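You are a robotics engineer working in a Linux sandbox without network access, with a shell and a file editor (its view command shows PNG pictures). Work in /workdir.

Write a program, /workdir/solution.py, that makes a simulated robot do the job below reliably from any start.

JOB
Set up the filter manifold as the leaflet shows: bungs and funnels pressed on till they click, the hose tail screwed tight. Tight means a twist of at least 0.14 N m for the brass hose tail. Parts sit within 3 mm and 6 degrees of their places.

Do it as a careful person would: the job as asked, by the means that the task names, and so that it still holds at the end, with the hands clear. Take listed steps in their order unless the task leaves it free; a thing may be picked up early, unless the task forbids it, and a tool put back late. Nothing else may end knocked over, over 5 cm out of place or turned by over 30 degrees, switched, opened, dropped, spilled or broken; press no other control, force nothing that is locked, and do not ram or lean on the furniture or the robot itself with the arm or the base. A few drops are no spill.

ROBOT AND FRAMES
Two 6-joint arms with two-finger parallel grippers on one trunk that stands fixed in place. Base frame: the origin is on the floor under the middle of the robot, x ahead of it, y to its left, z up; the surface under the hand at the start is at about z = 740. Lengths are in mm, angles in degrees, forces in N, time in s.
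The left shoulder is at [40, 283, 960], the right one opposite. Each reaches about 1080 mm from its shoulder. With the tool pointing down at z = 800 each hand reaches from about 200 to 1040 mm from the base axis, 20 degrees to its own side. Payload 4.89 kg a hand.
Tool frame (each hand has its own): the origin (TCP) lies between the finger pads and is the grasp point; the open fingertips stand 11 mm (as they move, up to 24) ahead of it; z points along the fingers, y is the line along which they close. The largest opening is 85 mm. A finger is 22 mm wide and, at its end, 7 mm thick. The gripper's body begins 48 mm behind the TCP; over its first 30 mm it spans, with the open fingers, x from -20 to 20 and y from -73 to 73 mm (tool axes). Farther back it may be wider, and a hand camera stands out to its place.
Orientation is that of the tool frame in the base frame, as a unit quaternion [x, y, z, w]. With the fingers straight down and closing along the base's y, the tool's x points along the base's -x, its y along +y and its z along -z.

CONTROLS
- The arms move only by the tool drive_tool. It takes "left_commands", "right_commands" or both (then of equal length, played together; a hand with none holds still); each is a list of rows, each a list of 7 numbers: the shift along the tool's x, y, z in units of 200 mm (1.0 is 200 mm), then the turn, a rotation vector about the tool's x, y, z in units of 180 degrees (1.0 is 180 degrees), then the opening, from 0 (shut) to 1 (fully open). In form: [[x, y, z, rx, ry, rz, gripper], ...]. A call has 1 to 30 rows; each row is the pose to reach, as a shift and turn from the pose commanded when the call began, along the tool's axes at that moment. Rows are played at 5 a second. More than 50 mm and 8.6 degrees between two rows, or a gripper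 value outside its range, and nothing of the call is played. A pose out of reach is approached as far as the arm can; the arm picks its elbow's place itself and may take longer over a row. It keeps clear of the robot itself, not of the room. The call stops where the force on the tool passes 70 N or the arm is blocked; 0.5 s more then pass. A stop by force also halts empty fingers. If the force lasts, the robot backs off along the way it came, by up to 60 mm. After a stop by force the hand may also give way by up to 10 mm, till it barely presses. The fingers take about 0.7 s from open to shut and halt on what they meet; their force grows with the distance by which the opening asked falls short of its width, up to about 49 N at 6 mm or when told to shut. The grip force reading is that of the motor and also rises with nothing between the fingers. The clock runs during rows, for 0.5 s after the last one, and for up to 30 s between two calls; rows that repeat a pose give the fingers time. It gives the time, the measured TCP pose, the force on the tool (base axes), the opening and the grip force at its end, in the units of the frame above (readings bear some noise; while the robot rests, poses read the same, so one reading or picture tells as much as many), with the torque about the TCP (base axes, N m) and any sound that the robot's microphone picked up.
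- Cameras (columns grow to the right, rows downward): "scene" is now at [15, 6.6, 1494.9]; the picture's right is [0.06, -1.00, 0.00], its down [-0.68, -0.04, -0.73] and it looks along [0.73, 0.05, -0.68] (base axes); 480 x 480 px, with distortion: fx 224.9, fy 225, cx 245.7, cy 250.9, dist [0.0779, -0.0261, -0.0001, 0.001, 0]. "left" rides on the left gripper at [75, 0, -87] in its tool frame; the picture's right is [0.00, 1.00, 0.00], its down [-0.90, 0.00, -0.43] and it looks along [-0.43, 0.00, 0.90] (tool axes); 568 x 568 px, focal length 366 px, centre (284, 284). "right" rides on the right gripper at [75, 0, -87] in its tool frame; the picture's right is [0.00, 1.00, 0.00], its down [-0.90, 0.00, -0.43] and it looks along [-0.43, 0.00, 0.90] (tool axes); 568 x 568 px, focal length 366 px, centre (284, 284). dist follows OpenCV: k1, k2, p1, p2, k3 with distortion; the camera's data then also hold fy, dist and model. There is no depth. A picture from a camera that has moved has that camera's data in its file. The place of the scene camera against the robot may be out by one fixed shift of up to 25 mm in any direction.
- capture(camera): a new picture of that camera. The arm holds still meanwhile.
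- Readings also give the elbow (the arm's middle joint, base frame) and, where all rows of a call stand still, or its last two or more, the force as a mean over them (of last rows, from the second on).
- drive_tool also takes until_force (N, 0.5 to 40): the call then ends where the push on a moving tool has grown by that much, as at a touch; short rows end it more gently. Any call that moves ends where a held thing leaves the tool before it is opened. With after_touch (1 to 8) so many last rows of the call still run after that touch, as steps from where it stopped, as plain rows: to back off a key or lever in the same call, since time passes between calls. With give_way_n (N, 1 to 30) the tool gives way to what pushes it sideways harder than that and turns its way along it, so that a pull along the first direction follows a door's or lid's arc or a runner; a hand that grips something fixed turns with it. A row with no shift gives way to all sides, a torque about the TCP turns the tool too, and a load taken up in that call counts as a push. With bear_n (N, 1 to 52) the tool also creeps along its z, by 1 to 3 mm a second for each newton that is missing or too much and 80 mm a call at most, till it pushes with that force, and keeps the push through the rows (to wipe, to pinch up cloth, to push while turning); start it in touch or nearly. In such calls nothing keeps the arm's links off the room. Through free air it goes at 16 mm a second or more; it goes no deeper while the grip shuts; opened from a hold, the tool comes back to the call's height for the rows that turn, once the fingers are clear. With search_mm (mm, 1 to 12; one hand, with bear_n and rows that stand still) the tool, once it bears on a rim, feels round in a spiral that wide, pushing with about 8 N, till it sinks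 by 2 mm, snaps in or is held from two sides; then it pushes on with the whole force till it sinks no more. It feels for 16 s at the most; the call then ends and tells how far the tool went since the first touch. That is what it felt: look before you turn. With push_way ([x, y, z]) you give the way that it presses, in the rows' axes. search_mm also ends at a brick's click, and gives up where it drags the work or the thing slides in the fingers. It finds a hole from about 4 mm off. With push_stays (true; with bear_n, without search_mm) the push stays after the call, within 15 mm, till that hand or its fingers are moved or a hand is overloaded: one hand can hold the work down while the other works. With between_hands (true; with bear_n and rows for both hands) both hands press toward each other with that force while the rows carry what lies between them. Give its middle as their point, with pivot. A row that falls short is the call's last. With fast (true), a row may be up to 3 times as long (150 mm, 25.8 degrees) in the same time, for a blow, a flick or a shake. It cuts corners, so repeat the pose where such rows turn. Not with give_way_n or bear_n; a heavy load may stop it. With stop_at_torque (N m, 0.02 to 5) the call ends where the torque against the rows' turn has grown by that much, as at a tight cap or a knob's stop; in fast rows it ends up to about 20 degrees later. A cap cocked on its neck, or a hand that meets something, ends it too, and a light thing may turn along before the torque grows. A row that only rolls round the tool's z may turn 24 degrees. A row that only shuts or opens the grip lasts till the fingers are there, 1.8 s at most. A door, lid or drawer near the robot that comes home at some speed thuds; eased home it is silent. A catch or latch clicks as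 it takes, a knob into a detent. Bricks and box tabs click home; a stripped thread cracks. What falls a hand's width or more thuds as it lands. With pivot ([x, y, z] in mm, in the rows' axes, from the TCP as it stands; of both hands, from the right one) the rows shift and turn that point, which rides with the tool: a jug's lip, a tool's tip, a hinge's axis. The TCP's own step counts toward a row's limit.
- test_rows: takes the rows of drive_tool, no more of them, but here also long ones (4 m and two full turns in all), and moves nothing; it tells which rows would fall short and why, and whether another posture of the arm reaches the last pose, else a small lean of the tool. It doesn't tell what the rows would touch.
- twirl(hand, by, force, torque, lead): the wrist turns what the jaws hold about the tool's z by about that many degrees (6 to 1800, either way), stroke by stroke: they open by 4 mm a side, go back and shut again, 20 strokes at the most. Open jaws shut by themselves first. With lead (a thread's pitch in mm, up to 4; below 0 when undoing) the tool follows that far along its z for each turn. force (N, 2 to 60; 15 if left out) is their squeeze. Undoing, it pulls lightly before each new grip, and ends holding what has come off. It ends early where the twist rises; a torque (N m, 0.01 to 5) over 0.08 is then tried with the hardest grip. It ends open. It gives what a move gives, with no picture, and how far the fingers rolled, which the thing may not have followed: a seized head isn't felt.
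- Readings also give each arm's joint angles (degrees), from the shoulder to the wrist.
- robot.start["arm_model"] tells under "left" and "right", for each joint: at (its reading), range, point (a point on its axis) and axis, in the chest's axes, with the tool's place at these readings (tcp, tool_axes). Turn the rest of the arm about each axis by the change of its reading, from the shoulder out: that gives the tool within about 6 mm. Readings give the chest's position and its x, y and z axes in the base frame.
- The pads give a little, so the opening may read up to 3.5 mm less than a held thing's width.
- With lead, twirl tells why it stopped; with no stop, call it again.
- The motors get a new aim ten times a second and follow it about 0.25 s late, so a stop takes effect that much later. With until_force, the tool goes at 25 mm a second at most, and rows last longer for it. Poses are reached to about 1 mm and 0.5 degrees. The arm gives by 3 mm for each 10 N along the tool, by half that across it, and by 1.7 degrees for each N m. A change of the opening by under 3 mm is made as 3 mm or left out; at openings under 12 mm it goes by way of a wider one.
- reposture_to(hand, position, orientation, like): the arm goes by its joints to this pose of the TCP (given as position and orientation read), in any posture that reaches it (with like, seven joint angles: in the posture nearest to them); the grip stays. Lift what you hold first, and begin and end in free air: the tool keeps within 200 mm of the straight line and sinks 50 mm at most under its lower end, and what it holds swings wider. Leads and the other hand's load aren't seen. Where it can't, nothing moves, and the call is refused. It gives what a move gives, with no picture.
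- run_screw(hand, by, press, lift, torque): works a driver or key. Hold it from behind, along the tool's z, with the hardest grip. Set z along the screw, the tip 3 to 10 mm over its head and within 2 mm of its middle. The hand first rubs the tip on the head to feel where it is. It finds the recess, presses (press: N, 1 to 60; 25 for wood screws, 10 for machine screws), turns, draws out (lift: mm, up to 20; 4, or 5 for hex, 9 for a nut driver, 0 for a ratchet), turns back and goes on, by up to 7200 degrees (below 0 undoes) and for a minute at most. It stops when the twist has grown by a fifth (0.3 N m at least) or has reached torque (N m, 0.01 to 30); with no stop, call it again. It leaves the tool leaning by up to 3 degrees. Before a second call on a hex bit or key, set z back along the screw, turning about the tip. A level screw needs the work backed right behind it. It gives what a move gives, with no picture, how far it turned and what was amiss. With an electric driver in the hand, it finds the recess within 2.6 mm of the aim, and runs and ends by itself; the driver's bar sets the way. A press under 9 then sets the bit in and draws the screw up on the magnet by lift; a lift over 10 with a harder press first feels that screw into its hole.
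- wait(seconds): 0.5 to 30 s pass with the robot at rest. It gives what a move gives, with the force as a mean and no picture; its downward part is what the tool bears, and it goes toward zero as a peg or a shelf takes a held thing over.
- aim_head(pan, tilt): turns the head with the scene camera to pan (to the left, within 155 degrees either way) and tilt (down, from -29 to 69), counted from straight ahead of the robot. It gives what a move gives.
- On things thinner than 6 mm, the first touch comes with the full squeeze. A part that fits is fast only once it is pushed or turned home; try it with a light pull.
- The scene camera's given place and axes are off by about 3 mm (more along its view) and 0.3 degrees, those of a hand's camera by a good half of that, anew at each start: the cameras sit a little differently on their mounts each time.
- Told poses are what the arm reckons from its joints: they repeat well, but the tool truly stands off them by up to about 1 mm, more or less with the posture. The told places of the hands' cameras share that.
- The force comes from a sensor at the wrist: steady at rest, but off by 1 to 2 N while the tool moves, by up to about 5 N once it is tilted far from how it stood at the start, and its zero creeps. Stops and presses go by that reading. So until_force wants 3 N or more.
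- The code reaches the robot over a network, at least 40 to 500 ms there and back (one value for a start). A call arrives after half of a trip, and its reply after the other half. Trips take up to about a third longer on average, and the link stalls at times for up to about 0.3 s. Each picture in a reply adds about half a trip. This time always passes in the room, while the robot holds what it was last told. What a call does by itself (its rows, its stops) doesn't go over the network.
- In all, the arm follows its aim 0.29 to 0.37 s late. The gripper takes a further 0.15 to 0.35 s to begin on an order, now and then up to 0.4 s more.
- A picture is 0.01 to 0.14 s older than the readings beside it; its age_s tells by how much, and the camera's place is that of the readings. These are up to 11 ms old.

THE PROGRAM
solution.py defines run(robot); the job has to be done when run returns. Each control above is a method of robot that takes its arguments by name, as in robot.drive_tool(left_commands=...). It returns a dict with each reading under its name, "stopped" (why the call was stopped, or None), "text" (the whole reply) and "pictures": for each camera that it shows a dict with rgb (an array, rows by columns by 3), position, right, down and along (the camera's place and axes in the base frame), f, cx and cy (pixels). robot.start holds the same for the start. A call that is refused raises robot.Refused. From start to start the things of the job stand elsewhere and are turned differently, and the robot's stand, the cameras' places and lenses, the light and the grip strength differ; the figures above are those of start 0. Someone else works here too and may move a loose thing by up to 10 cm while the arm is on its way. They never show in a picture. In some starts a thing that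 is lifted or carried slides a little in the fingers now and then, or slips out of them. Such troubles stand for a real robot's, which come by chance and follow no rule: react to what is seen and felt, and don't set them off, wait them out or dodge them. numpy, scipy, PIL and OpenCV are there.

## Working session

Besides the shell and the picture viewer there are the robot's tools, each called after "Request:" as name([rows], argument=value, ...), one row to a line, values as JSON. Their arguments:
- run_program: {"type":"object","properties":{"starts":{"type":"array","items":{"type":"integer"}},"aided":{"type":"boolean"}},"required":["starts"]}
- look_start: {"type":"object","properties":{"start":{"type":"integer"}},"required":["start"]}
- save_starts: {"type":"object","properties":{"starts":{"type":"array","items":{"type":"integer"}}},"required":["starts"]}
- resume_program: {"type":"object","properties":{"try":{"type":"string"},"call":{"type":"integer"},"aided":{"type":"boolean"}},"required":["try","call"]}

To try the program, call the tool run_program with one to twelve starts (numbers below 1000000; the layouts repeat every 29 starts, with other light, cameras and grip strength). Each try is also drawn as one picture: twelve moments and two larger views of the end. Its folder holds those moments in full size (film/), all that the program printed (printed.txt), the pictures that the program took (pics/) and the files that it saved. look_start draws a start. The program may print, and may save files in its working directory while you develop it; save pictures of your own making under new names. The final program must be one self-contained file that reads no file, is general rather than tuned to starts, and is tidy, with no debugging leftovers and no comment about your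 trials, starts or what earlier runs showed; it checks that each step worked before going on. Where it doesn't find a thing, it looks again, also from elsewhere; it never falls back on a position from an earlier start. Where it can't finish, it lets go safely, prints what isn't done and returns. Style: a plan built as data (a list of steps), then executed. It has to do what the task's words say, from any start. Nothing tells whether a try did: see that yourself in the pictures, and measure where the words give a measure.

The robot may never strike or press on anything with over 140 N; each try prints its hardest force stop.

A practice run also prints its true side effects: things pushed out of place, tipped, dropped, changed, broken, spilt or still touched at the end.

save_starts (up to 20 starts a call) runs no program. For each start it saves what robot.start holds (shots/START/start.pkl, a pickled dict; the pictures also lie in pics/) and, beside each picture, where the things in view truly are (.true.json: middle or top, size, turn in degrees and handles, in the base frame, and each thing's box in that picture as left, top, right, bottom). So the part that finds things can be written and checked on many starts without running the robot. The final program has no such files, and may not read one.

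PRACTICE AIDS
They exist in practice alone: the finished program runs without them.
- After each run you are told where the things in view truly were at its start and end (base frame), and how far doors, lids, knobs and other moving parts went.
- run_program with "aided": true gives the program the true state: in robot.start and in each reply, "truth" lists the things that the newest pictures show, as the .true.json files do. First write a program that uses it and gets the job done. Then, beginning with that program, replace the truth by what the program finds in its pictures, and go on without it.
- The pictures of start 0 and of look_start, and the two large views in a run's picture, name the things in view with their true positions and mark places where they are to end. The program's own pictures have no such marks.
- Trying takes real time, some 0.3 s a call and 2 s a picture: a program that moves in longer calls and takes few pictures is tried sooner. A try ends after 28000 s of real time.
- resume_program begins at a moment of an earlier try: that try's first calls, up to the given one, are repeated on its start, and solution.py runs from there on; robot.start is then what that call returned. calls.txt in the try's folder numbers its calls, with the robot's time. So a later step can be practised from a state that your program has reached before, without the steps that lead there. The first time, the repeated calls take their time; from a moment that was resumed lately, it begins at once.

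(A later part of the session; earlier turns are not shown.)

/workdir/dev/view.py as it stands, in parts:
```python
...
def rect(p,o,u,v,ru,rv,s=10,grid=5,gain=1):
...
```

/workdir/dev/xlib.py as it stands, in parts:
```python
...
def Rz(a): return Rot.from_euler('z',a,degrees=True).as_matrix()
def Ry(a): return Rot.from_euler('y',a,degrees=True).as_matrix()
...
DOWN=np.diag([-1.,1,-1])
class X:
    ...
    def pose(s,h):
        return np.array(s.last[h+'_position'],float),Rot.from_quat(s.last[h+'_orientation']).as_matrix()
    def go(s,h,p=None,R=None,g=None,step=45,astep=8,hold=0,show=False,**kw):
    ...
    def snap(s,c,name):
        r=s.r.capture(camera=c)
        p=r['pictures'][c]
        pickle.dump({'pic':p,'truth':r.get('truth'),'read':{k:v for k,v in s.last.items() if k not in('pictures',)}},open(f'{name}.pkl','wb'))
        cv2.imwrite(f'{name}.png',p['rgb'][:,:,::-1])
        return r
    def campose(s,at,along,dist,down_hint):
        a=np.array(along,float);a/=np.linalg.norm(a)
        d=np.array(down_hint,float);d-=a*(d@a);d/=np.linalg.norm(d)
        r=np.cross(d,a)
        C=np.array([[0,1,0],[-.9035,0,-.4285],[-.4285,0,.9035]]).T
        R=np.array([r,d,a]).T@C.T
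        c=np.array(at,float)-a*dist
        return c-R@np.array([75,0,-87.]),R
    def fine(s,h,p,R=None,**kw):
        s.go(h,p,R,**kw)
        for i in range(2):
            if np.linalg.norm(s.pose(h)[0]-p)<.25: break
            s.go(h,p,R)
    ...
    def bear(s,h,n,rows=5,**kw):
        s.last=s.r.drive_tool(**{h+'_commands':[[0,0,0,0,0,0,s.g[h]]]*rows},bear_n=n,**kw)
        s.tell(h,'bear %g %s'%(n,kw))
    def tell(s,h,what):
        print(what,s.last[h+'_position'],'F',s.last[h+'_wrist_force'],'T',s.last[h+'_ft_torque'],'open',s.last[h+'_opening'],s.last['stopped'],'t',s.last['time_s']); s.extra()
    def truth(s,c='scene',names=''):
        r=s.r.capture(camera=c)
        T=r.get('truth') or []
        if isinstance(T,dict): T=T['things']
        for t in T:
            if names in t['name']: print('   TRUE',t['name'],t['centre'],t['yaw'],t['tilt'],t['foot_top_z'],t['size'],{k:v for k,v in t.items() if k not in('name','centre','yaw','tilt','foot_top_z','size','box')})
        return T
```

```bash
cd /workdir; cat > dev/e6.py <<'E'
def run(robot):
    x=X(robot); h='right'
    cups=[np.array([700,245.]),np.array([700,140.]),np.array([700,35.])]
    def steps(n,dz,lim=40,stop_on_click=False):
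        for i in range(n):
            d=x.pose(h)[1].T@[0,0,-dz]
            x.last=robot.drive_tool(**{h+'_commands':[[*(d/200),0,0,0,x.g[h]]]*2})
            x.tell(h,'step')
            if x.last[h+'_wrist_force'][2]>lim or (stop_on_click and 'heard' in x.last): break
        while x.last[h+'_wrist_force'][2]>4:
            d=x.pose(h)[1].T@[0,0,x.last[h+'_wrist_force'][2]/2.2]
            x.last=robot.drive_tool(**{h+'_commands':[[*(d/200),0,0,0,x.g[h]]]*2})
            x.tell(h,'back')
    x.go('left',[600,300,1000],DOWN,g=85)
    # gripper pictures
    x.go('right',[560,-200,1000],DOWN,g=85)
    p,R=x.campose([540,-200,1100],[0,-1,-0.1],420,[0,0,1]); x.go('left',p,R); x.snap('left','g_side')
    x.go('right',[560,-200,1000],Rz(-90)@DOWN,g=85); x.snap('left','g_front')
    x.go('right',g=0); x.snap('left','g_front0')
    x.go('right',[560,-200,1000],DOWN,g=85)
    x.go('left',[600,400,1050],DOWN)
    # stand a funnel up
    u=np.array([np.cos(np.radians(158)),np.sin(np.radians(158)),0])
    R=Rz(-22)@DOWN@Ry(-40)
    c=np.array([591,-276,767.])+u*6-R[:,2]*6
    x.go(h,c-R[:,2]*60+[0,0,80],R,g=80); x.go(h,c-R[:,2]*60); x.snap(h,'f_pre'); x.go(h,c); x.go(h,g=0); x.snap(h,'f_held'); x.go(h,c+[0,0,80])
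    R2=Rz(-22)@DOWN@Ry(50)
    s=np.array([591,-276,740+34+6.])-R2[:,2]*6
    x.go(h,s+[0,0,50],R2); x.snap(h,'f_up'); x.go(h,s+[0,0,8]); x.go(h,s-[0,0,8],until_force=3); x.go(h,g=80); x.go(h,s-R2[:,2]*70); x.truth(h,'funnel')
    x.go(h,[591,-276,900],DOWN); x.snap(h,'f_stand'); T=x.truth(h,'funnel')
    f=min([t for t in T if t['name']=='amber funnel'],key=lambda t:np.hypot(t['centre'][0]-591,t['centre'][1]+276))['centre']
    x.go(h,[f[0],f[1],808],g=76); x.go(h,g=0); x.snap(h,'f_held2'); x.go(h,[f[0],f[1],980])
    c=cups[2]
    x.go(h,[*c,980],Rz(35)@DOWN); x.fine(h,[*c,945]); x.snap(h,'f_above')
    x.go(h,[*c,900],until_force=3); steps(20,2,25,True); x.truth(h,'funnel')
    x.go(h,g=76); x.go(h,[*c,960]); x.snap(h,'f_on'); x.truth(h,'funnel'); x.go(h,g=46)
    x.go(h,[*c,920],until_force=3); steps(30,2,55,True); x.go(h,[*c,980]); x.snap(h,'f_done'); x.truth(h,'funnel')
    x.go(h,[753,-300,980],DOWN,g=40); x.go(h,[753,-300,777]); x.go(h,g=0); x.go(h,[753,-300,990])
    x.go(h,[*c,990],Rz(35)@DOWN); x.fine(h,[*c,965]); x.snap(h,'l_above'); x.go(h,[*c,930],until_force=3); steps(5,1,8); x.go(h,g=40); x.go(h,[*c,1000]); x.snap(h,'l_done'); x.truth(h,'')
    x.go(h,[600,-100,900],DOWN,g=85); x.snap(h,'tail'); x.truth(h,'tail')
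E
cat dev/xlib.py dev/e6.py > solution.py
```

```text
(no output)
```

Request:
resume_program(try="008_start4", call=199, aided=true)

```text
start 4: the program ran to its end; ended at 353 s after 91 calls; force stops 0; side effects: none; picture: runs/009_start4/film.png
truly, at the start (base frame, mm): steel manifold middle [700.0, 122.0, 779.0], turned -90.0 degrees; blue filter base middle [502.0, 315.0, 765.0], turned -108.0 degrees; white support disc middle [615.0, 445.0, 776.0], turned -90.0 degrees; funnel lid middle [753.0, -300.0, 753.0], turned -93.0 degrees; blue filter base middle [612.0, 567.0, 765.0], turned -89.0 degrees; white support disc middle [690.0, 445.0, 776.0], turned -90.0 degrees; funnel lid middle [980.0, -206.0, 753.0], turned 90.0 degrees; blue filter base middle [778.0, 546.0, 765.0], turned -112.0 degrees; white support disc middle [765.0, 445.0, 776.0], turned -90.0 degrees; funnel lid middle [853.0, 84.0, 753.0], turned 32.0 degrees; red bung middle [575.0, 301.0, 753.0], turned 7.0 degrees; amber funnel middle [591.0, -276.0, 767.0], turned -22.0 degrees; red bung middle [810.0, 167.0, 753.0], turned 112.0 degrees; amber funnel middle [760.0, -135.0, 767.0], turned -70.0 degrees; red bung middle [845.0, 290.0, 753.0], turned 65.0 degrees; amber funnel middle [583.0, 225.0, 767.0], turned -165.0 degrees
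truly, at the end (base frame, mm): steel manifold middle [700.0, 122.0, 779.0], turned -90.0 degrees; blue filter base middle [701.0, 245.0, 834.0], turned -107.0 degrees; white support disc middle [700.0, 245.0, 859.0], turned -90.0 degrees; funnel lid middle [700.0, 35.0, 924.0], turned -59.0 degrees; blue filter base middle [700.0, 139.0, 833.0], turned -83.0 degrees; white support disc middle [700.0, 139.0, 858.0], turned -91.0 degrees; funnel lid middle [980.0, -206.0, 753.0], turned 90.0 degrees; blue filter base middle [701.0, 35.0, 833.0], turned -113.0 degrees; funnel lid middle [853.0, 84.0, 753.0], turned 32.0 degrees; red bung middle [700.0, 245.0, 820.0], turned 12.0 degrees; amber funnel middle [701.0, 35.0, 884.0], turned 14.0 degrees; red bung middle [700.0, 140.0, 819.0], turned 111.0 degrees; amber funnel middle [760.0, -135.0, 767.0], turned -70.0 degrees; red bung middle [700.0, 35.0, 819.0], turned 67.0 degrees; amber funnel middle [583.0, 225.0, 767.0], turned -165.0 degrees; brass hose tail middle [602.0, 10.0, 751.0], turned 165.0 degrees
 0.1 0.4] 0.0 F [-0.6, 0.1, 0.2] T [-0.01, -0.07, -0.01] open 15.9 54.8 None t 340.4
go right [700.  35. 930.] err [ 0.1  0.  18.3] 0.0 F [0.4, -0.2, 0.9] T [0.01, 0.05, 0.02] open 15.9 54.8 stopped in row 1 (right hand): the force on the tool changed by as muc t 342.2
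step [700.0, 35.0, 948.3] F [0.1, -0.1, 2.9] T [0.0, 0.02, 0.02] open 15.9 None t 343.3
step [700.0, 35.1, 948.2] F [-0.2, -0.3, 4.8] T [-0.02, 0.03, 0.02] open 15.9 None t 344.4
step [700.0, 35.1, 948.2] F [-0.2, -0.4, 6.7] T [-0.04, 0.08, 0.01] open 15.9 None t 345.4
step [700.1, 35.1, 948.2] F [-0.4, -0.6, 8.6] T [-0.03, 0.11, 0.02] open 15.9 None t 346.5
back [700.0, 35.1, 948.3] F [0.2, -0.2, 0.9] T [0.01, 0.01, 0.02] open 15.9 None t 347.6
go right [700.   35.1 948.3] err [0.  0.1 0. ] 0.0 F [0.3, 0.0, 0.3] T [0.01, 0.05, 0.01] open 40.4 0.1 None t 349.3
go right [ 700.   35. 1000.] err [-0.1  0.  -0.9] 0.0 F [0.4, 0.3, -0.1] T [-0.04, 0.06, 0.0] open 40.4 0.1 None t 350.4
   TRUE steel manifold [700.0, 122.0, 779.0] -90.0 0 [740.0, 818.0] [361.0, 120.0, 78.0] {}
   TRUE blue filter base [701.0, 245.0, 834.0] -107.0 0 [809.0, 859.0] [52.0, 52.0, 50.0] {}
   TRUE white support disc [700.0, 245.0, 859.0] -90.0 0 [853.0, 864.0] [42.0, 42.0, 11.0] {}
   TRUE funnel lid [700.0, 35.0, 924.0] -59.0 0 [911.0, 937.0] [57.0, 57.0, 26.0] {}
   TRUE blue filter base [700.0, 139.0, 833.0] -83.0 0 [808.0, 858.0] [52.0, 52.0, 50.0] {}
   TRUE white support disc [700.0, 139.0, 858.0] -91.0 0 [852.0, 863.0] [42.0, 42.0, 11.0] {}
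   TRUE funnel lid [980.0, -206.0, 753.0] 90.0 0 [740.0, 766.0] [57.0, 57.0, 26.0] {}
   TRUE blue filter base [701.0, 35.0, 833.0] -113.0 0 [808.0, 858.0] [52.0, 52.0, 50.0] {}
   TRUE white support disc [701.0, 35.0, 858.0] -92.0 0 [852.0, 863.0] [42.0, 42.0, 11.0] {}
   TRUE funnel lid [853.0, 84.0, 753.0] 32.0 0 [740.0, 766.0] [57.0, 57.0, 26.0] {}
   TRUE red bung [700.0, 245.0, 820.0] 12.0 0 [807.0, 833.0] [36.0, 36.0, 26.0] {}
   TRUE amber funnel [701.0, 35.0, 884.0] 14.0 0 [850.0, 918.0] [56.0, 56.0, 68.0] {}
   TRUE red bung [700.0, 140.0, 819.0] 111.0 0 [806.0, 832.0] [36.0, 36.0, 26.0] {}
   TRUE amber funnel [760.0, -135.0, 767.0] -70.0 88 [738.0, 796.0] [56.0, 56.0, 68.0] {}
   TRUE red bung [700.0, 35.0, 819.0] 67.0 0 [806.0, 832.0] [36.0, 36.0, 26.0] {}
   TRUE amber funnel [583.0, 225.0, 767.0] -165.0 88 [738.0, 796.0] [56.0, 56.0, 68.0] {}
go right [ 600. -100.  900.] err [-0.1 -0.7  0.9] 0.5 F [-0.4, 0.4, 0.5] T [-0.04, -0.04, 0.0] open 85.2 0.0 None t 352.3
```

```bash
cd /workdir/runs/009_start4; grep -v "TRUE [bwrsf]" printed.txt | sed -e 's/the commanded pose .*//; s/stopped in row . (right hand)://' | cut -c1-170 | head -110; python3 -c "
import cv2,numpy as np
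ims=[cv2.imread(n+'.png')[::-1,::-1] for n in ['f_pre','f_held','f_up','f_stand','f_held2','f_above','f_done','l_above','l_done']]
cv2.imwrite('/workdir/tmp/m.png',np.vstack([np.hstack(ims[i:i+3]) for i in (0,3,6)]))
import sys; sys.path.insert(0,'/workdir/dev')
from view import *
ims=[]
for n in ['g_side','g_front','g_front0']:
    d=pickle.load(open(n+'.pkl','rb'));p=d['pic'];o=d['read']['right_position']
    ims.append(rect(p,o,[1,0,0],[0,0,1],(-150,130) if n=='g_side' else (-90,90),(-40,330),s=3,grid=10,gain=1.5))
cv2.imwrite('/workdir/tmp/m2.png',np.hstack(ims))
"
```

```text
go left [ 600.  300. 1000.] err [-0.1 -0.1  0.7] 0.4 F [-0.4, -0.6, 0.3] T [0.08, -0.08, 0.02] open 85.2 0.0 None t 244.7
go right [ 560. -200. 1000.] err [-0.5  0.1 -0.3] 0.3 F [-0.7, 0.3, 0.3] T [-0.05, -0.09, 0.0] open 85.2 0.1 None t 246.1
go left [ 540.   104.7 1161.1] err [-0.6  0.1 -0.4] 0.2 F [3.3, 4.9, -4.1] T [-0.87, 0.22, -0.45] open 85.2 0.0 None t 249.8
go right [ 560. -200. 1000.] err [-0.1 -0.3 -0.3] 0.1 F [-0.5, 0.0, 0.3] T [0.0, -0.06, 0.0] open 85.2 0.1 None t 253.0
go right [ 559.9 -200.3  999.7] err [0.  0.1 0.2] 0.1 F [-0.4, 0.1, 0.7] T [-0.02, -0.05, 0.0] open 0.0 43.1 None t 255.0
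go right [ 560. -200. 1000.] err [ 0.4 -0.1  0.3] 0.2 F [0.3, -0.6, 0.3] T [0.09, 0.06, 0.0] open 85.2 0.0 None t 258.2
go left [ 600.  400. 1050.] err [ 0.3 -0.1  0.8] 0.4 F [-0.3, -0.3, 0.7] T [0.03, -0.06, 0.01] open 85.2 0.0 None t 261.8
go right [ 546.1 -257.9  897.6] err [-0.   0.3  0.5] 0.3 F [0.1, 1.1, 0.6] T [-0.1, 0.12, -0.15] open 80.4 0.0 None t 263.7
go right [ 546.1 -257.9  817.6] err [ 0.4 -0.4 -0.6] 0.2 F [0.8, 0.5, 0.0] T [-0.07, 0.13, -0.11] open 80.4 0.0 None t 264.8
go right [ 581.9 -272.3  771.6] err [-0.3 -0.1  0.2] 0.2 F [0.7, 0.3, 0.3] T [-0.05, 0.14, -0.09] open 80.4 0.1 None t 265.9
go right [ 581.6 -272.4  771.8] err [-0.1 -0.2 -0.2] 0.1 F [1.0, 0.4, 0.1] T [-0.07, 0.13, -0.11] open 54.5 54.4 None t 268.1
go right [ 581.9 -272.3  851.6] err [-0.2  0.5  0. ] 0.2 F [0.7, 0.5, -0.2] T [-0.06, 0.13, -0.13] open 54.5 54.5 None t 269.3
go right [ 595.3 -277.7  833.9] err [-0.5  0.   0.3] 0.3 F [-0.8, -0.2, 0.0] T [0.01, -0.1, 0.01] open 54.5 54.6 None t 272.4
go right [ 595.3 -277.7  791.9] err [ 1.1  0.1 -0.3] 0.2 F [-1.0, 0.1, -0.4] T [-0.02, -0.1, 0.04] open 54.5 54.3 None t 273.3
go right [ 595.3 -277.7  775.9] err [-0.7  0.   8.2] 0.2 F [-1.1, 0.5, 0.8] T [-0.05, -0.11, 0.07] open 54.5 54.3  the force on the tool changed by as muc t 274.6
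go right [ 594.6 -277.7  784.1] err [1.1 0.1 0. ] 0.0 F [-0.6, 0.3, 0.1] T [-0.02, -0.05, 0.08] open 80.8 0.0 None t 275.9
go right [ 645.  -297.8  828.9] err [-0.8 -0.8  0.7] 0.1 F [-0.9, 0.2, -0.1] T [0.0, -0.06, 0.02] open 80.8 0.1 None t 277.0
   TRUE amber funnel [592.0, -276.0, 774.0] -22.0 0 [740.0, 808.0] [56.0, 56.0, 68.0] {}
   TRUE amber funnel [760.0, -135.0, 767.0] -70.0 88 [738.0, 796.0] [56.0, 56.0, 68.0] {}
   TRUE amber funnel [583.0, 225.0, 767.0] -165.0 88 [738.0, 796.0] [56.0, 56.0, 68.0] {}
go right [ 591. -276.  900.] err [0.  0.  0.4] 0.4 F [-0.2, -0.1, 0.2] T [0.0, 0.0, -0.01] open 80.8 0.1 None t 279.2
   TRUE amber funnel [592.0, -276.0, 774.0] -22.0 0 [740.0, 808.0] [56.0, 56.0, 68.0] {}
   TRUE amber funnel [760.0, -135.0, 767.0] -70.0 88 [738.0, 796.0] [56.0, 56.0, 68.0] {}
   TRUE amber funnel [583.0, 225.0, 767.0] -165.0 88 [738.0, 796.0] [56.0, 56.0, 68.0] {}
go right [ 592. -276.  808.] err [ 0.2  0.6 -0.6] 0.3 F [0.6, 0.2, 0.1] T [-0.03, 0.1, 0.01] open 76.8 0.0 None t 280.7
go right [ 592.2 -275.4  807.4] err [-0.3 -0.1  0.3] 0.1 F [0.4, -0.4, 0.3] T [0.05, 0.09, 0.01] open 55.5 54.5 None t 282.8
go right [ 592. -276.  980.] err [-0.1 -0.4 -0.1] 0.1 F [-0.3, 0.2, -0.6] T [-0.02, -0.04, -0.01] open 55.5 54.7 None t 284.5
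go right [700.  35. 980.] err [-0.3 -0.3  0.2] 0.3 F [-0.4, -0.3, -0.3] T [0.05, -0.05, 0.0] open 55.5 54.2 None t 287.7
go right [700.  35. 945.] err [-0.6  0.4  0.2] 0.0 F [-0.1, -0.1, -0.4] T [0.01, 0.0, 0.0] open 55.5 54.3 None t 289.5
go right [700.  35. 945.] err [ 0.5  0.7 -0.2] 0.0 F [-0.3, 0.0, 0.0] T [0.0, -0.01, 0.0] open 55.5 54.7 None t 290.4
go right [700.  35. 945.] err [ 0.7 -0.5 -0.4] 0.0 F [0.4, 0.1, -0.3] T [-0.02, 0.07, 0.0] open 55.5 54.5 None t 291.3
go right [700.  35. 900.] err [ 0.1 -0.3 20.3] 0.1 F [0.1, 0.6, 1.0] T [-0.02, 0.04, 0.01] open 55.5 54.5  the force on the tool changed by as muc t 293.4
step [700.2, 34.8, 920.2] F [0.0, 0.2, 4.2] T [-0.05, 0.07, 0.0] open 55.5 None t 294.6
step [700.4, 35.0, 920.1] F [-0.5, 0.0, 8.1] T [-0.04, 0.07, 0.0] open 55.5 None t 295.6
step [700.0, 35.0, 920.0] F [0.3, 0.2, 11.4] T [-0.04, 0.06, 0.01] open 55.5 None t 296.7
step [700.4, 35.5, 920.0] F [-0.7, 0.1, 15.5] T [-0.1, 0.12, 0.01] open 55.5 None t 297.8
step [700.3, 35.7, 919.9] F [-0.2, -0.1, 18.6] T [-0.07, 0.11, 0.01] open 55.5 None t 298.9
step [700.3, 35.4, 919.8] F [-0.2, 0.8, 20.4] T [-0.06, 0.09, 0.01] open 55.5 None t 300.0
step [700.3, 35.8, 918.9] F [-0.7, -0.6, 22.7] T [-0.03, 0.16, 0.0] open 55.5 None t 301.1
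   TEXT: ['heard: snap'] ['heard']
back [700.3, 35.5, 919.1] F [0.2, 0.3, 3.9] T [0.04, 0.08, -0.01] open 55.5 None t 302.2
   TRUE amber funnel [700.0, 35.0, 885.0] 14.0 0 [851.0, 920.0] [56.0, 56.0, 68.0] {}
   TRUE amber funnel [760.0, -135.0, 767.0] -70.0 88 [738.0, 796.0] [56.0, 56.0, 68.0] {}
   TRUE amber funnel [583.0, 225.0, 767.0] -165.0 88 [738.0, 796.0] [56.0, 56.0, 68.0] {}
go right [700.3  35.5 919.1] err [0.  0.1 0.1] 0.1 F [0.1, 0.1, 0.1] T [0.0, 0.03, 0.0] open 76.0 0.0 None t 304.0
go right [700.  35. 960.] err [-1.  -1.  -2.8] 0.1 F [0.0, -0.2, -0.3] T [0.03, 0.0, 0.0] open 76.0 0.1 None t 304.9
   TRUE amber funnel [700.0, 35.0, 885.0] 14.0 0 [851.0, 919.0] [56.0, 56.0, 68.0] {}
   TRUE amber funnel [760.0, -135.0, 767.0] -70.0 88 [738.0, 796.0] [56.0, 56.0, 68.0] {}
   TRUE amber funnel [583.0, 225.0, 767.0] -165.0 88 [738.0, 796.0] [56.0, 56.0, 68.0] {}
go right [699.   34.  957.2] err [0.  0.4 0.5] 0.1 F [0.0, 0.1, -0.3] T [-0.01, 0.02, 0.0] open 46.0 0.0 None t 306.6
go right [700.  35. 920.] err [ 0.1 -0.1 21. ] 0.0 F [-0.4, 0.3, 2.0] T [-0.02, 0.0, 0.01] open 46.0 0.4  the force on the tool changed by as muc t 308.3
step [700.1, 35.0, 940.9] F [-0.7, -0.1, 4.7] T [-0.01, -0.02, 0.01] open 46.0 None t 309.4
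step [700.3, 35.2, 940.9] F [-0.7, -0.3, 8.1] T [-0.01, 0.04, 0.0] open 46.0 None t 310.5
step [700.6, 34.9, 940.8] F [-1.4, 0.2, 11.8] T [0.06, 0.08, 0.0] open 46.0 None t 311.6
step [700.2, 35.2, 940.6] F [-0.8, -0.2, 15.4] T [-0.02, 0.07, 0.0] open 46.4 None t 312.7
step [700.8, 35.0, 940.3] F [-1.9, 0.1, 18.8] T [0.03, 0.15, 0.0] open 46.4 None t 313.8
step [700.5, 35.4, 940.2] F [-1.7, -0.5, 22.6] T [-0.06, 0.08, 0.01] open 46.8 None t 314.9
step [700.5, 35.2, 940.1] F [-1.9, 0.0, 24.3] T [-0.02, 0.1, 0.01] open 46.8 None t 315.9
step [701.0, 35.0, 940.3] F [-2.5, -0.5, 29.8] T [-0.04, 0.16, 0.01] open 46.0 None t 317.7
step [701.0, 35.3, 940.3] F [-2.7, -0.7, 33.4] T [-0.08, 0.18, 0.01] open 46.0 None t 318.8
step [701.1, 35.2, 940.2] F [-2.7, -0.7, 35.2] T [-0.06, 0.21, 0.01] open 46.0 None t 319.8
step [701.2, 35.2, 940.1] F [-2.7, -0.6, 38.6] T [-0.08, 0.24, 0.0] open 46.0 None t 320.9
step [700.0, 36.4, 938.2] F [-4.3, 1.9, 41.3] T [-0.03, 0.13, -0.06] open 47.6 None t 323.3
   TEXT: ['heard: snap'] ['heard']
back [699.9, 35.5, 939.8] F [-0.9, 0.5, 8.6] T [-0.01, 0.11, 0.01] open 44.4 None t 324.4
back [700.4, 34.8, 940.2] F [-0.2, 0.2, 3.5] T [-0.03, 0.03, -0.01] open 43.6 None t 325.4
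go right [700.  35. 980.] err [-0.3 -0.3 -0.7] 0.0 F [0.2, 0.0, -0.3] T [0.02, 0.01, -0.04] open 47.2 1.1  the held thing left the tool; the comma t 326.2
   TRUE amber funnel [701.0, 35.0, 884.0] 14.0 0 [850.0, 918.0] [56.0, 56.0, 68.0] {}
   TRUE amber funnel [760.0, -135.0, 767.0] -70.0 88 [738.0, 796.0] [56.0, 56.0, 68.0] {}
   TRUE amber funnel [583.0, 225.0, 767.0] -165.0 88 [738.0, 796.0] [56.0, 56.0, 68.0] {}
go right [ 753. -300.  980.] err [ 0.7 -0.3 -0.2] 0.3 F [-0.3, 0.4, 0.2] T [-0.05, -0.03, 0.01] open 40.0 0.1 None t 328.7
go right [ 753. -300.  777.] err [-0.6 -0.2 -0.8] 0.3 F [-0.3, 0.0, 0.6] T [-0.01, -0.04, 0.02] open 40.0 0.0 None t 330.5
go right [ 752.4 -300.2  776.2] err [0.2 0.  0.9] 0.1 F [-0.3, -0.2, 0.8] T [0.03, -0.02, 0.01] open 15.9 54.7 None t 332.0
go right [ 753. -300.  990.] err [-0.3 -0.2 -0.5] 0.2 F [0.0, -0.5, 0.2] T [0.06, 0.01, 0.01] open 15.9 55.2 None t 333.7
go right [700.  35. 990.] err [ 2.3 -0.9  0.5] 0.5 F [0.0, -0.2, 0.0] T [0.0, -0.01, -0.01] open 15.9 54.6 None t 336.9
go right [700.  35. 965.] err [-0.3  0.9 -0.4] 0.0 F [0.0, 0.1, 0.4] T [-0.03, 0.01, 0.0] open 15.9 54.9 None t 338.6
go right [700.  35. 965.] err [0.1 0.  0.5] 0.0 F [-0.6, -0.1, 0.3] T [0.01, -0.06, -0.01] open 15.9 55.1 None t 339.5
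go right [700.  35. 965.] err [0.  0.1 0.4] 0.0 F [-0.6, 0.1, 0.2] T [-0.01, -0.07, -0.01] open 15.9 54.8 None t 340.4
go right [700.  35. 930.] err [ 0.1  0.  18.3] 0.0 F [0.4, -0.2, 0.9] T [0.01, 0.05, 0.02] open 15.9 54.8  the force on the tool changed by as muc t 342.2
step [700.0, 35.0, 948.3] F [0.1, -0.1, 2.9] T [0.0, 0.02, 0.02] open 15.9 None t 343.3
step [700.0, 35.1, 948.2] F [-0.2, -0.3, 4.8] T [-0.02, 0.03, 0.02] open 15.9 None t 344.4
step [700.0, 35.1, 948.2] F [-0.2, -0.4, 6.7] T [-0.04, 0.08, 0.01] open 15.9 None t 345.4
step [700.1, 35.1, 948.2] F [-0.4, -0.6, 8.6] T [-0.03, 0.11, 0.02] open 15.9 None t 346.5
back [700.0, 35.1, 948.3] F [0.2, -0.2, 0.9] T [0.01, 0.01, 0.02] open 15.9 None t 347.6
go right [700.   35.1 948.3] err [0.  0.1 0. ] 0.0 F [0.3, 0.0, 0.3] T [0.01, 0.05, 0.01] open 40.4 0.1 None t 349.3
go right [ 700.   35. 1000.] err [-0.1  0.  -0.9] 0.0 F [0.4, 0.3, -0.1] T [-0.04, 0.06, 0.0] open 40.4 0.1 None t 350.4
   TRUE amber funnel [701.0, 35.0, 884.0] 14.0 0 [850.0, 918.0] [56.0, 56.0, 68.0] {}
   TRUE amber funnel [760.0, -135.0, 767.0] -70.0 88 [738.0, 796.0] [56.0, 56.0, 68.0] {}
   TRUE amber funnel [583.0, 225.0, 767.0] -165.0 88 [738.0, 796.0] [56.0, 56.0, 68.0] {}
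go right [ 600. -100.  900.] err [-0.1 -0.7  0.9] 0.5 F [-0.4, 0.4, 0.5] T [-0.04, -0.04, 0.0] open 85.2 0.0 None t 352.3
```

View /workdir/tmp/m.png

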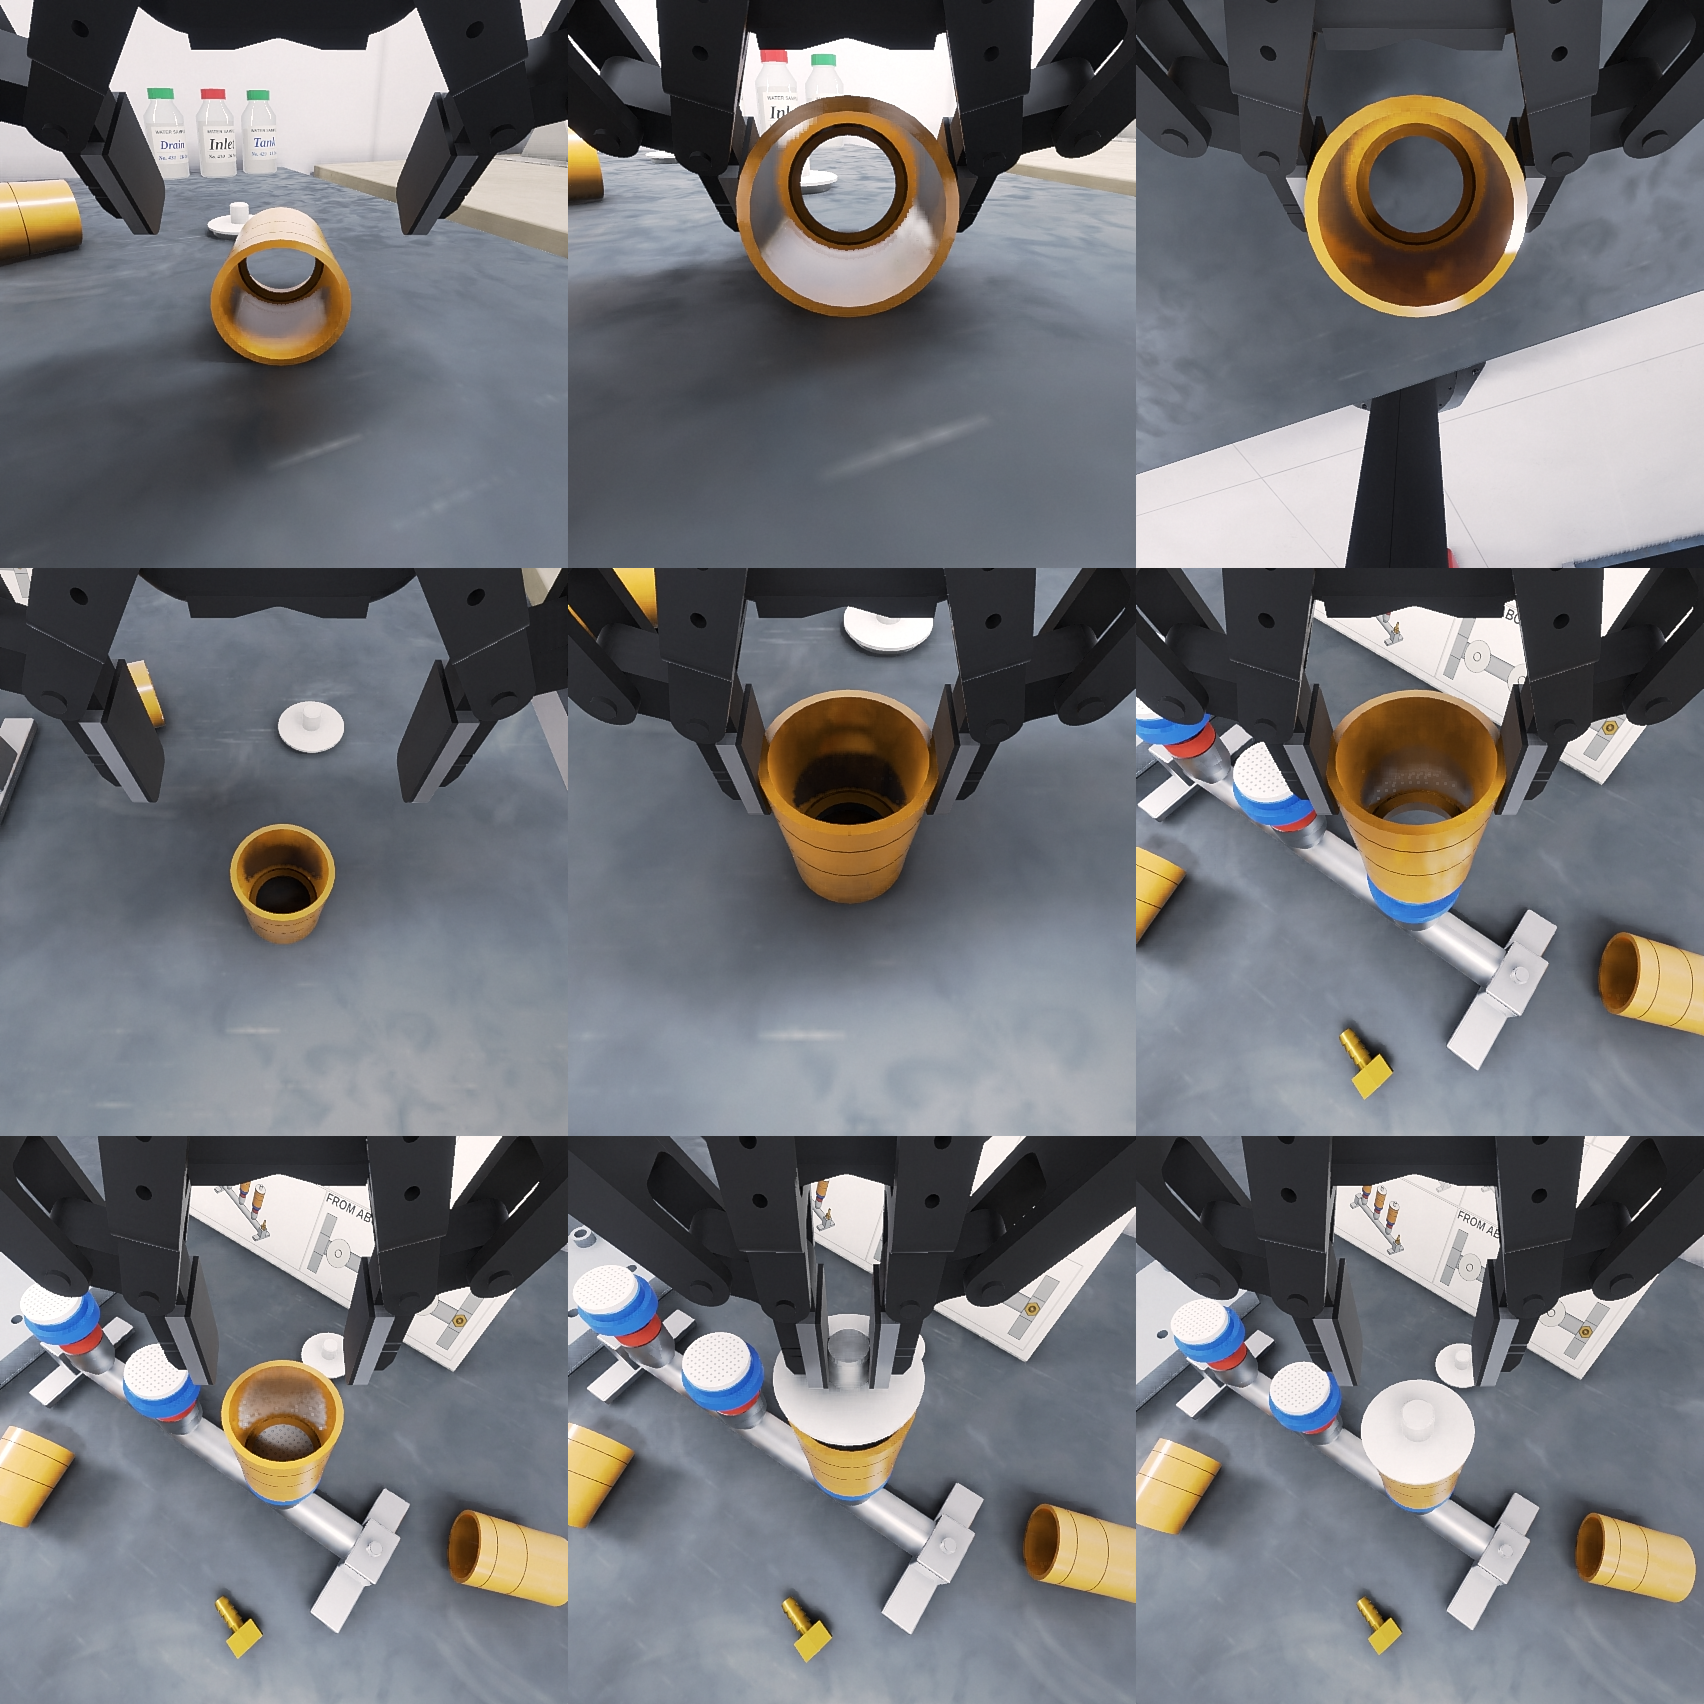

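View /workdir/tmp/m2.png

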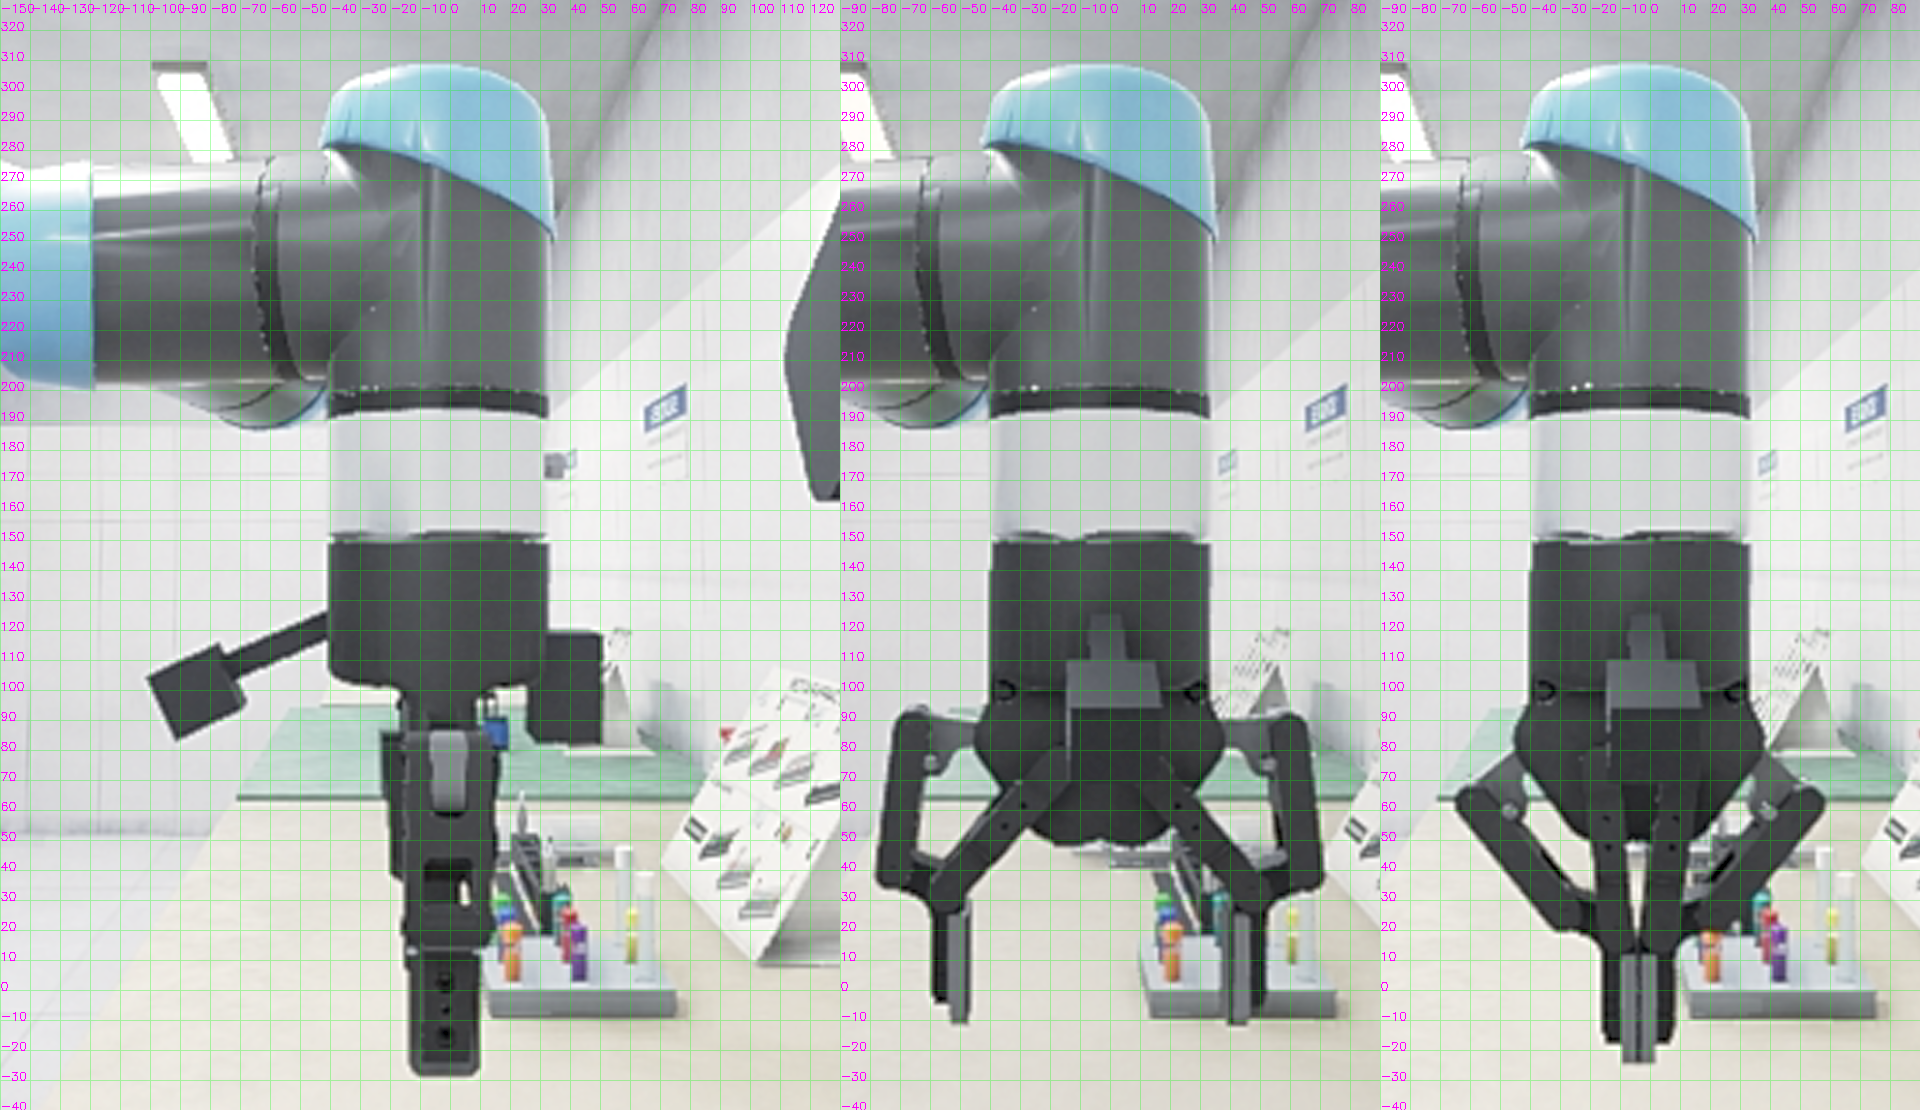

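```bash
cd /workdir; tail -2 runs/009_start4/calls.txt; cat > dev/e7.py <<'E'
def run(robot):
    x=X(robot); h='right'
    az=75;u=np.array([np.cos(np.radians(az)),np.sin(np.radians(az)),0])
    c=np.array([602,10,751.])+u*11
    x.go('left',[500,500,1050],DOWN)
    R=Rz(az)@DOWN@Ry(40)
    t=c-R[:,2]*20.5
    x.go(h,[590,-20,900],Rz(az)@DOWN,g=30); x.snap(h,'t0')
    x.go(h,t-R[:,2]*50,R); x.snap(h,'t_pre'); x.fine(h,t+[0,0,3]); x.go(h,t); x.go(h,g=0); x.snap(h,'t_held'); x.go(h,t+[0,0,60])
    R2=Rz(az)@DOWN@Ry(-50)
    s=np.array([590,-70,740+31.])-R2[:,2]*20.5
    x.go(h,s+[0,0,40],R2); x.snap(h,'t_up'); x.go(h,s+[0,0,6]); x.go(h,s-[0,0,8],until_force=3); x.go(h,g=30); x.go(h,s-R2[:,2]*50)
    x.go(h,[590,-70,830],Rz(az)@DOWN,g=45); x.snap(h,'t_stand'); T=x.truth(h,'tail')
    f=[t for t in T if 'tail' in t['name']][0]['centre']
    x.go(h,[f[0],f[1],800],Rz(az-30)@DOWN)
    x.fine(h,[f[0],f[1],766]); x.go(h,g=0); x.snap(h,'t_held2'); x.go(h,[f[0],f[1],850])
    c=[700,-45]
    x.go(h,[*c,850],DOWN); x.fine(h,[*c,835]); x.snap(h,'t_above')
    x.go(h,[*c,805],until_force=3); x.truth(h,'tail'); x.bear(h,6); x.snap(h,'t_on'); x.truth(h,'tail')
    for i in range(2):
        x.last=robot.twirl(hand=h,by=180,lead=1.25,force=20,torque=0.2); print(x.last['text']); x.tell(h,'twirl'); x.truth(h,'tail')
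    for i in range(3):
        x.last=robot.twirl(hand=h,by=720,lead=1.25,force=20,torque=0.2); x.tell(h,'twirl'); x.truth(h,'tail')
        if x.last['stopped']: print(x.last['text'])
    x.snap(h,'t_end')
E
cat dev/xlib.py dev/e7.py > solution.py
```

```text
289 352.4 s capture
290 352.5 s capture
```

```bash
cd /workdir; cat > dev/e7.py <<'E'
def run(robot):
    x=X(robot); h='right'
    az=75;u=np.array([np.cos(np.radians(az)),np.sin(np.radians(az)),0])
    c=np.array([602,10,751.])+u*7
    x.go('left',[500,500,1050],DOWN)
    x.go(h,[*c[:2],900],Rz(az)@DOWN,g=30); x.go(h,[*c[:2],768]); x.go(h,g=0); x.go(h,[*c[:2],830])
    az=120;u=np.array([np.cos(np.radians(az)),np.sin(np.radians(az)),0])
    c=np.array([575,-110,751.])
    x.go(h,[*c[:2],830],Rz(az)@DOWN); x.go(h,[*c[:2],774]); x.go(h,[*c[:2],760],until_force=3); x.go(h,g=30); x.go(h,[*c[:2],830]); x.truth(h,'tail')
    c=c+u*4
    R=Rz(az)@DOWN@Ry(40)
    t=c-R[:,2]*20.5
    x.go(h,t-R[:,2]*50,R); x.snap(h,'t_pre'); x.fine(h,t+[0,0,3]); x.go(h,t); x.go(h,g=0); x.snap(h,'t_held'); x.go(h,t+[0,0,60])
    az=30
    R2=Rz(az)@DOWN@Ry(-50)
    s=np.array([590,-70,740+31.])-R2[:,2]*20.5
    x.go(h,s+[0,0,50],Rz(az)@DOWN)
    x.go(h,s+[0,0,40],R2); x.snap(h,'t_up'); x.go(h,s+[0,0,6]); x.go(h,s-[0,0,8],until_force=3); x.go(h,g=30); x.go(h,s-R2[:,2]*50)
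    x.go(h,[590,-70,830],Rz(az)@DOWN,g=45); x.snap(h,'t_stand'); T=x.truth(h,'tail')
    f=[t for t in T if 'tail' in t['name']][0]['centre']
    x.go(h,[f[0],f[1],800],Rz(az-30)@DOWN)
    x.fine(h,[f[0],f[1],766]); x.go(h,g=0); x.snap(h,'t_held2'); x.go(h,[f[0],f[1],850])
    c=[700,-45]
    x.go(h,[*c,850],DOWN); x.fine(h,[*c,835]); x.snap(h,'t_above')
    x.go(h,[*c,805],until_force=3); x.truth(h,'tail'); x.bear(h,6); x.snap(h,'t_on'); x.truth(h,'tail')
    for i in range(2):
        x.last=robot.twirl(hand=h,by=180,lead=1.25,force=20,torque=0.2); x.tell(h,'twirl'); x.truth(h,'tail')
    for i in range(4):
        x.last=robot.twirl(hand=h,by=720,lead=1.25,force=20,torque=0.2); x.tell(h,'twirl'); x.truth(h,'tail')
    print(x.last['text'])
    x.snap(h,'t_end')
E
cat dev/xlib.py dev/e7.py > solution.py
```

```text
(no output)
```

Request:
run_program(starts=[4], aided=true)

```text
start 4: the program crashed; ended at 36 s after 30 calls; force stops 0; side effects: none; picture: runs/010_start4/film.png
truly, at the start (base frame, mm): steel manifold middle [700.0, 122.0, 779.0], turned -90.0 degrees; blue filter base middle [502.0, 315.0, 765.0], turned -108.0 degrees; white support disc middle [615.0, 445.0, 776.0], turned -90.0 degrees; funnel lid middle [753.0, -300.0, 753.0], turned -93.0 degrees; blue filter base middle [612.0, 567.0, 765.0], turned -89.0 degrees; white support disc middle [690.0, 445.0, 776.0], turned -90.0 degrees; funnel lid middle [980.0, -206.0, 753.0], turned 90.0 degrees; blue filter base middle [778.0, 546.0, 765.0], turned -112.0 degrees; white support disc middle [765.0, 445.0, 776.0], turned -90.0 degrees; funnel lid middle [853.0, 84.0, 753.0], turned 32.0 degrees; red bung middle [575.0, 301.0, 753.0], turned 7.0 degrees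; amber funnel middle [591.0, -276.0, 767.0], turned -22.0 degrees; red bung middle [810.0, 167.0, 753.0], turned 112.0 degrees; amber funnel middle [760.0, -135.0, 767.0], turned -70.0 degrees; red bung middle [845.0, 290.0, 753.0], turned 65.0 degrees; amber funnel middle [583.0, 225.0, 767.0], turned -165.0 degrees
truly, at the end (base frame, mm): steel manifold middle [700.0, 122.0, 779.0], turned -90.0 degrees; blue filter base middle [502.0, 315.0, 765.0], turned -108.0 degrees; white support disc middle [615.0, 445.0, 776.0], turned -90.0 degrees; funnel lid middle [753.0, -300.0, 753.0], turned -93.0 degrees; blue filter base middle [612.0, 567.0, 765.0], turned -89.0 degrees; white support disc middle [690.0, 445.0, 776.0], turned -90.0 degrees; blue filter base middle [778.0, 546.0, 765.0], turned -112.0 degrees; white support disc middle [765.0, 445.0, 776.0], turned -90.0 degrees; funnel lid middle [853.0, 84.0, 753.0], turned 32.0 degrees; red bung middle [575.0, 301.0, 753.0], turned 7.0 degrees; amber funnel middle [591.0, -276.0, 767.0], turned -22.0 degrees; red bung middle [810.0, 167.0, 753.0], turned 112.0 degrees; amber funnel middle [760.0, -135.0, 767.0], turned -70.0 degrees; red bung middle [845.0, 290.0, 753.0], turned 65.0 degrees; amber funnel middle [583.0, 225.0, 767.0], turned -165.0 degrees; brass hose tail middle [590.0, -70.0, 760.0], turned 120.0 degrees
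 54.2 stopped in row 1 (right hand): the force on the tool changed by as muc t 12.9
go right [ 575.1 -109.2  767.9] err [0. 0. 0.] 0.1 F [0.5, -0.3, 0.4] T [0.03, 0.06, 0.0] open 30.4 0.0 None t 14.6
go right [ 575. -110.  830.] err [-1.  -0.3 -0.4] 0.1 F [0.0, -0.3, -0.6] T [0.02, 0.0, -0.01] open 30.4 0.0 None t 15.7
go right [550.3 -67.3 805. ] err [ 0.5 -0.1  0.5] 0.5 F [0.7, -0.6, -0.8] T [-0.02, 0.05, -0.07] open 30.4 0.0 None t 17.5
go right [566.4 -95.1 769.7] err [0.1 0.  0.3] 0.0 F [0.3, 0.1, -0.4] T [-0.06, 0.02, -0.06] open 30.4 0.0 None t 18.7
go right [566.4 -95.1 769.7] err [0.1 0.1 0.5] 0.0 F [0.1, 0.2, -0.5] T [-0.08, 0.0, -0.05] open 30.4 0.2 None t 19.6
go right [566.4 -95.1 769.7] err [ 0.2  0.  -0.7] 0.0 F [0.4, 0.0, -0.7] T [-0.06, 0.03, -0.05] open 30.4 0.1 None t 20.5
go right [566.4 -95.1 766.7] err [0.4 0.1 0.2] 0.0 F [0.0, -0.6, -0.3] T [0.04, -0.01, -0.01] open 30.4 0.0 None t 21.4
go right [566.8 -95.  766.9] err [-0.1  0.  -0.1] 0.0 F [-0.2, -0.5, 0.0] T [0.04, 0.0, -0.01] open 11.2 54.6 None t 22.9
go right [566.4 -95.1 826.7] err [-0.3 -1.1 -0.3] 0.1 F [1.0, -0.5, -1.7] T [-0.05, 0.08, -0.1] open 11.2 55.1 None t 24.0
go right [576.4 -77.9 834.2] err [-0.6  0.5  0.3] 0.3 F [-0.4, -0.8, -0.4] T [0.1, -0.05, 0.0] open 11.2 54.8 None t 27.3
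go right [576.4 -77.9 824.2] err [-0.2 -0.4 -0.2] 0.3 F [0.0, 0.9, 1.2] T [-0.2, 0.22, -0.13] open 11.2 54.4 None t 29.4
go right [576.4 -77.9 790.2] err [0.3 0.3 0.3] 0.2 F [0.4, 1.3, 1.2] T [-0.23, 0.24, -0.16] open 11.2 54.5 None t 30.4
go right [576.4 -77.9 776.2] err [0.4 0.5 6.9] 0.1 F [0.7, 0.9, 2.3] T [-0.18, 0.17, -0.15] open 11.2 54.1 stopped in row 1 (right hand): the force on the tool changed by as muc t 31.7
go right [576.8 -77.4 783.1] err [0. 0. 0.] 0.0 F [0.1, 0.8, 1.8] T [-0.2, 0.23, -0.14] open 29.6 0.1 None t 33.0
go right [543.2 -97.  816.3] err [ 0.1 -0.4 -0.3] 0.1 F [0.7, 0.9, 0.7] T [-0.14, 0.18, -0.13] open 29.6 0.0 None t 34.1
go right [590. -70. 830.] err [-0.3  0.4  0.3] 0.3 F [-0.1, -0.5, 0.2] T [0.03, -0.01, -0.01] open 44.8 0.2 None t 36.2
Traceback (most recent call last):
  File "solution.py", line 84, in run
    f=[t for t in T if 'tail' in t['name']][0]['centre']
      ~~~~~~~~~~~~~~~~~~~~~~~~~~~~~~~~~~~~~^^^
IndexError: list index out of range
```

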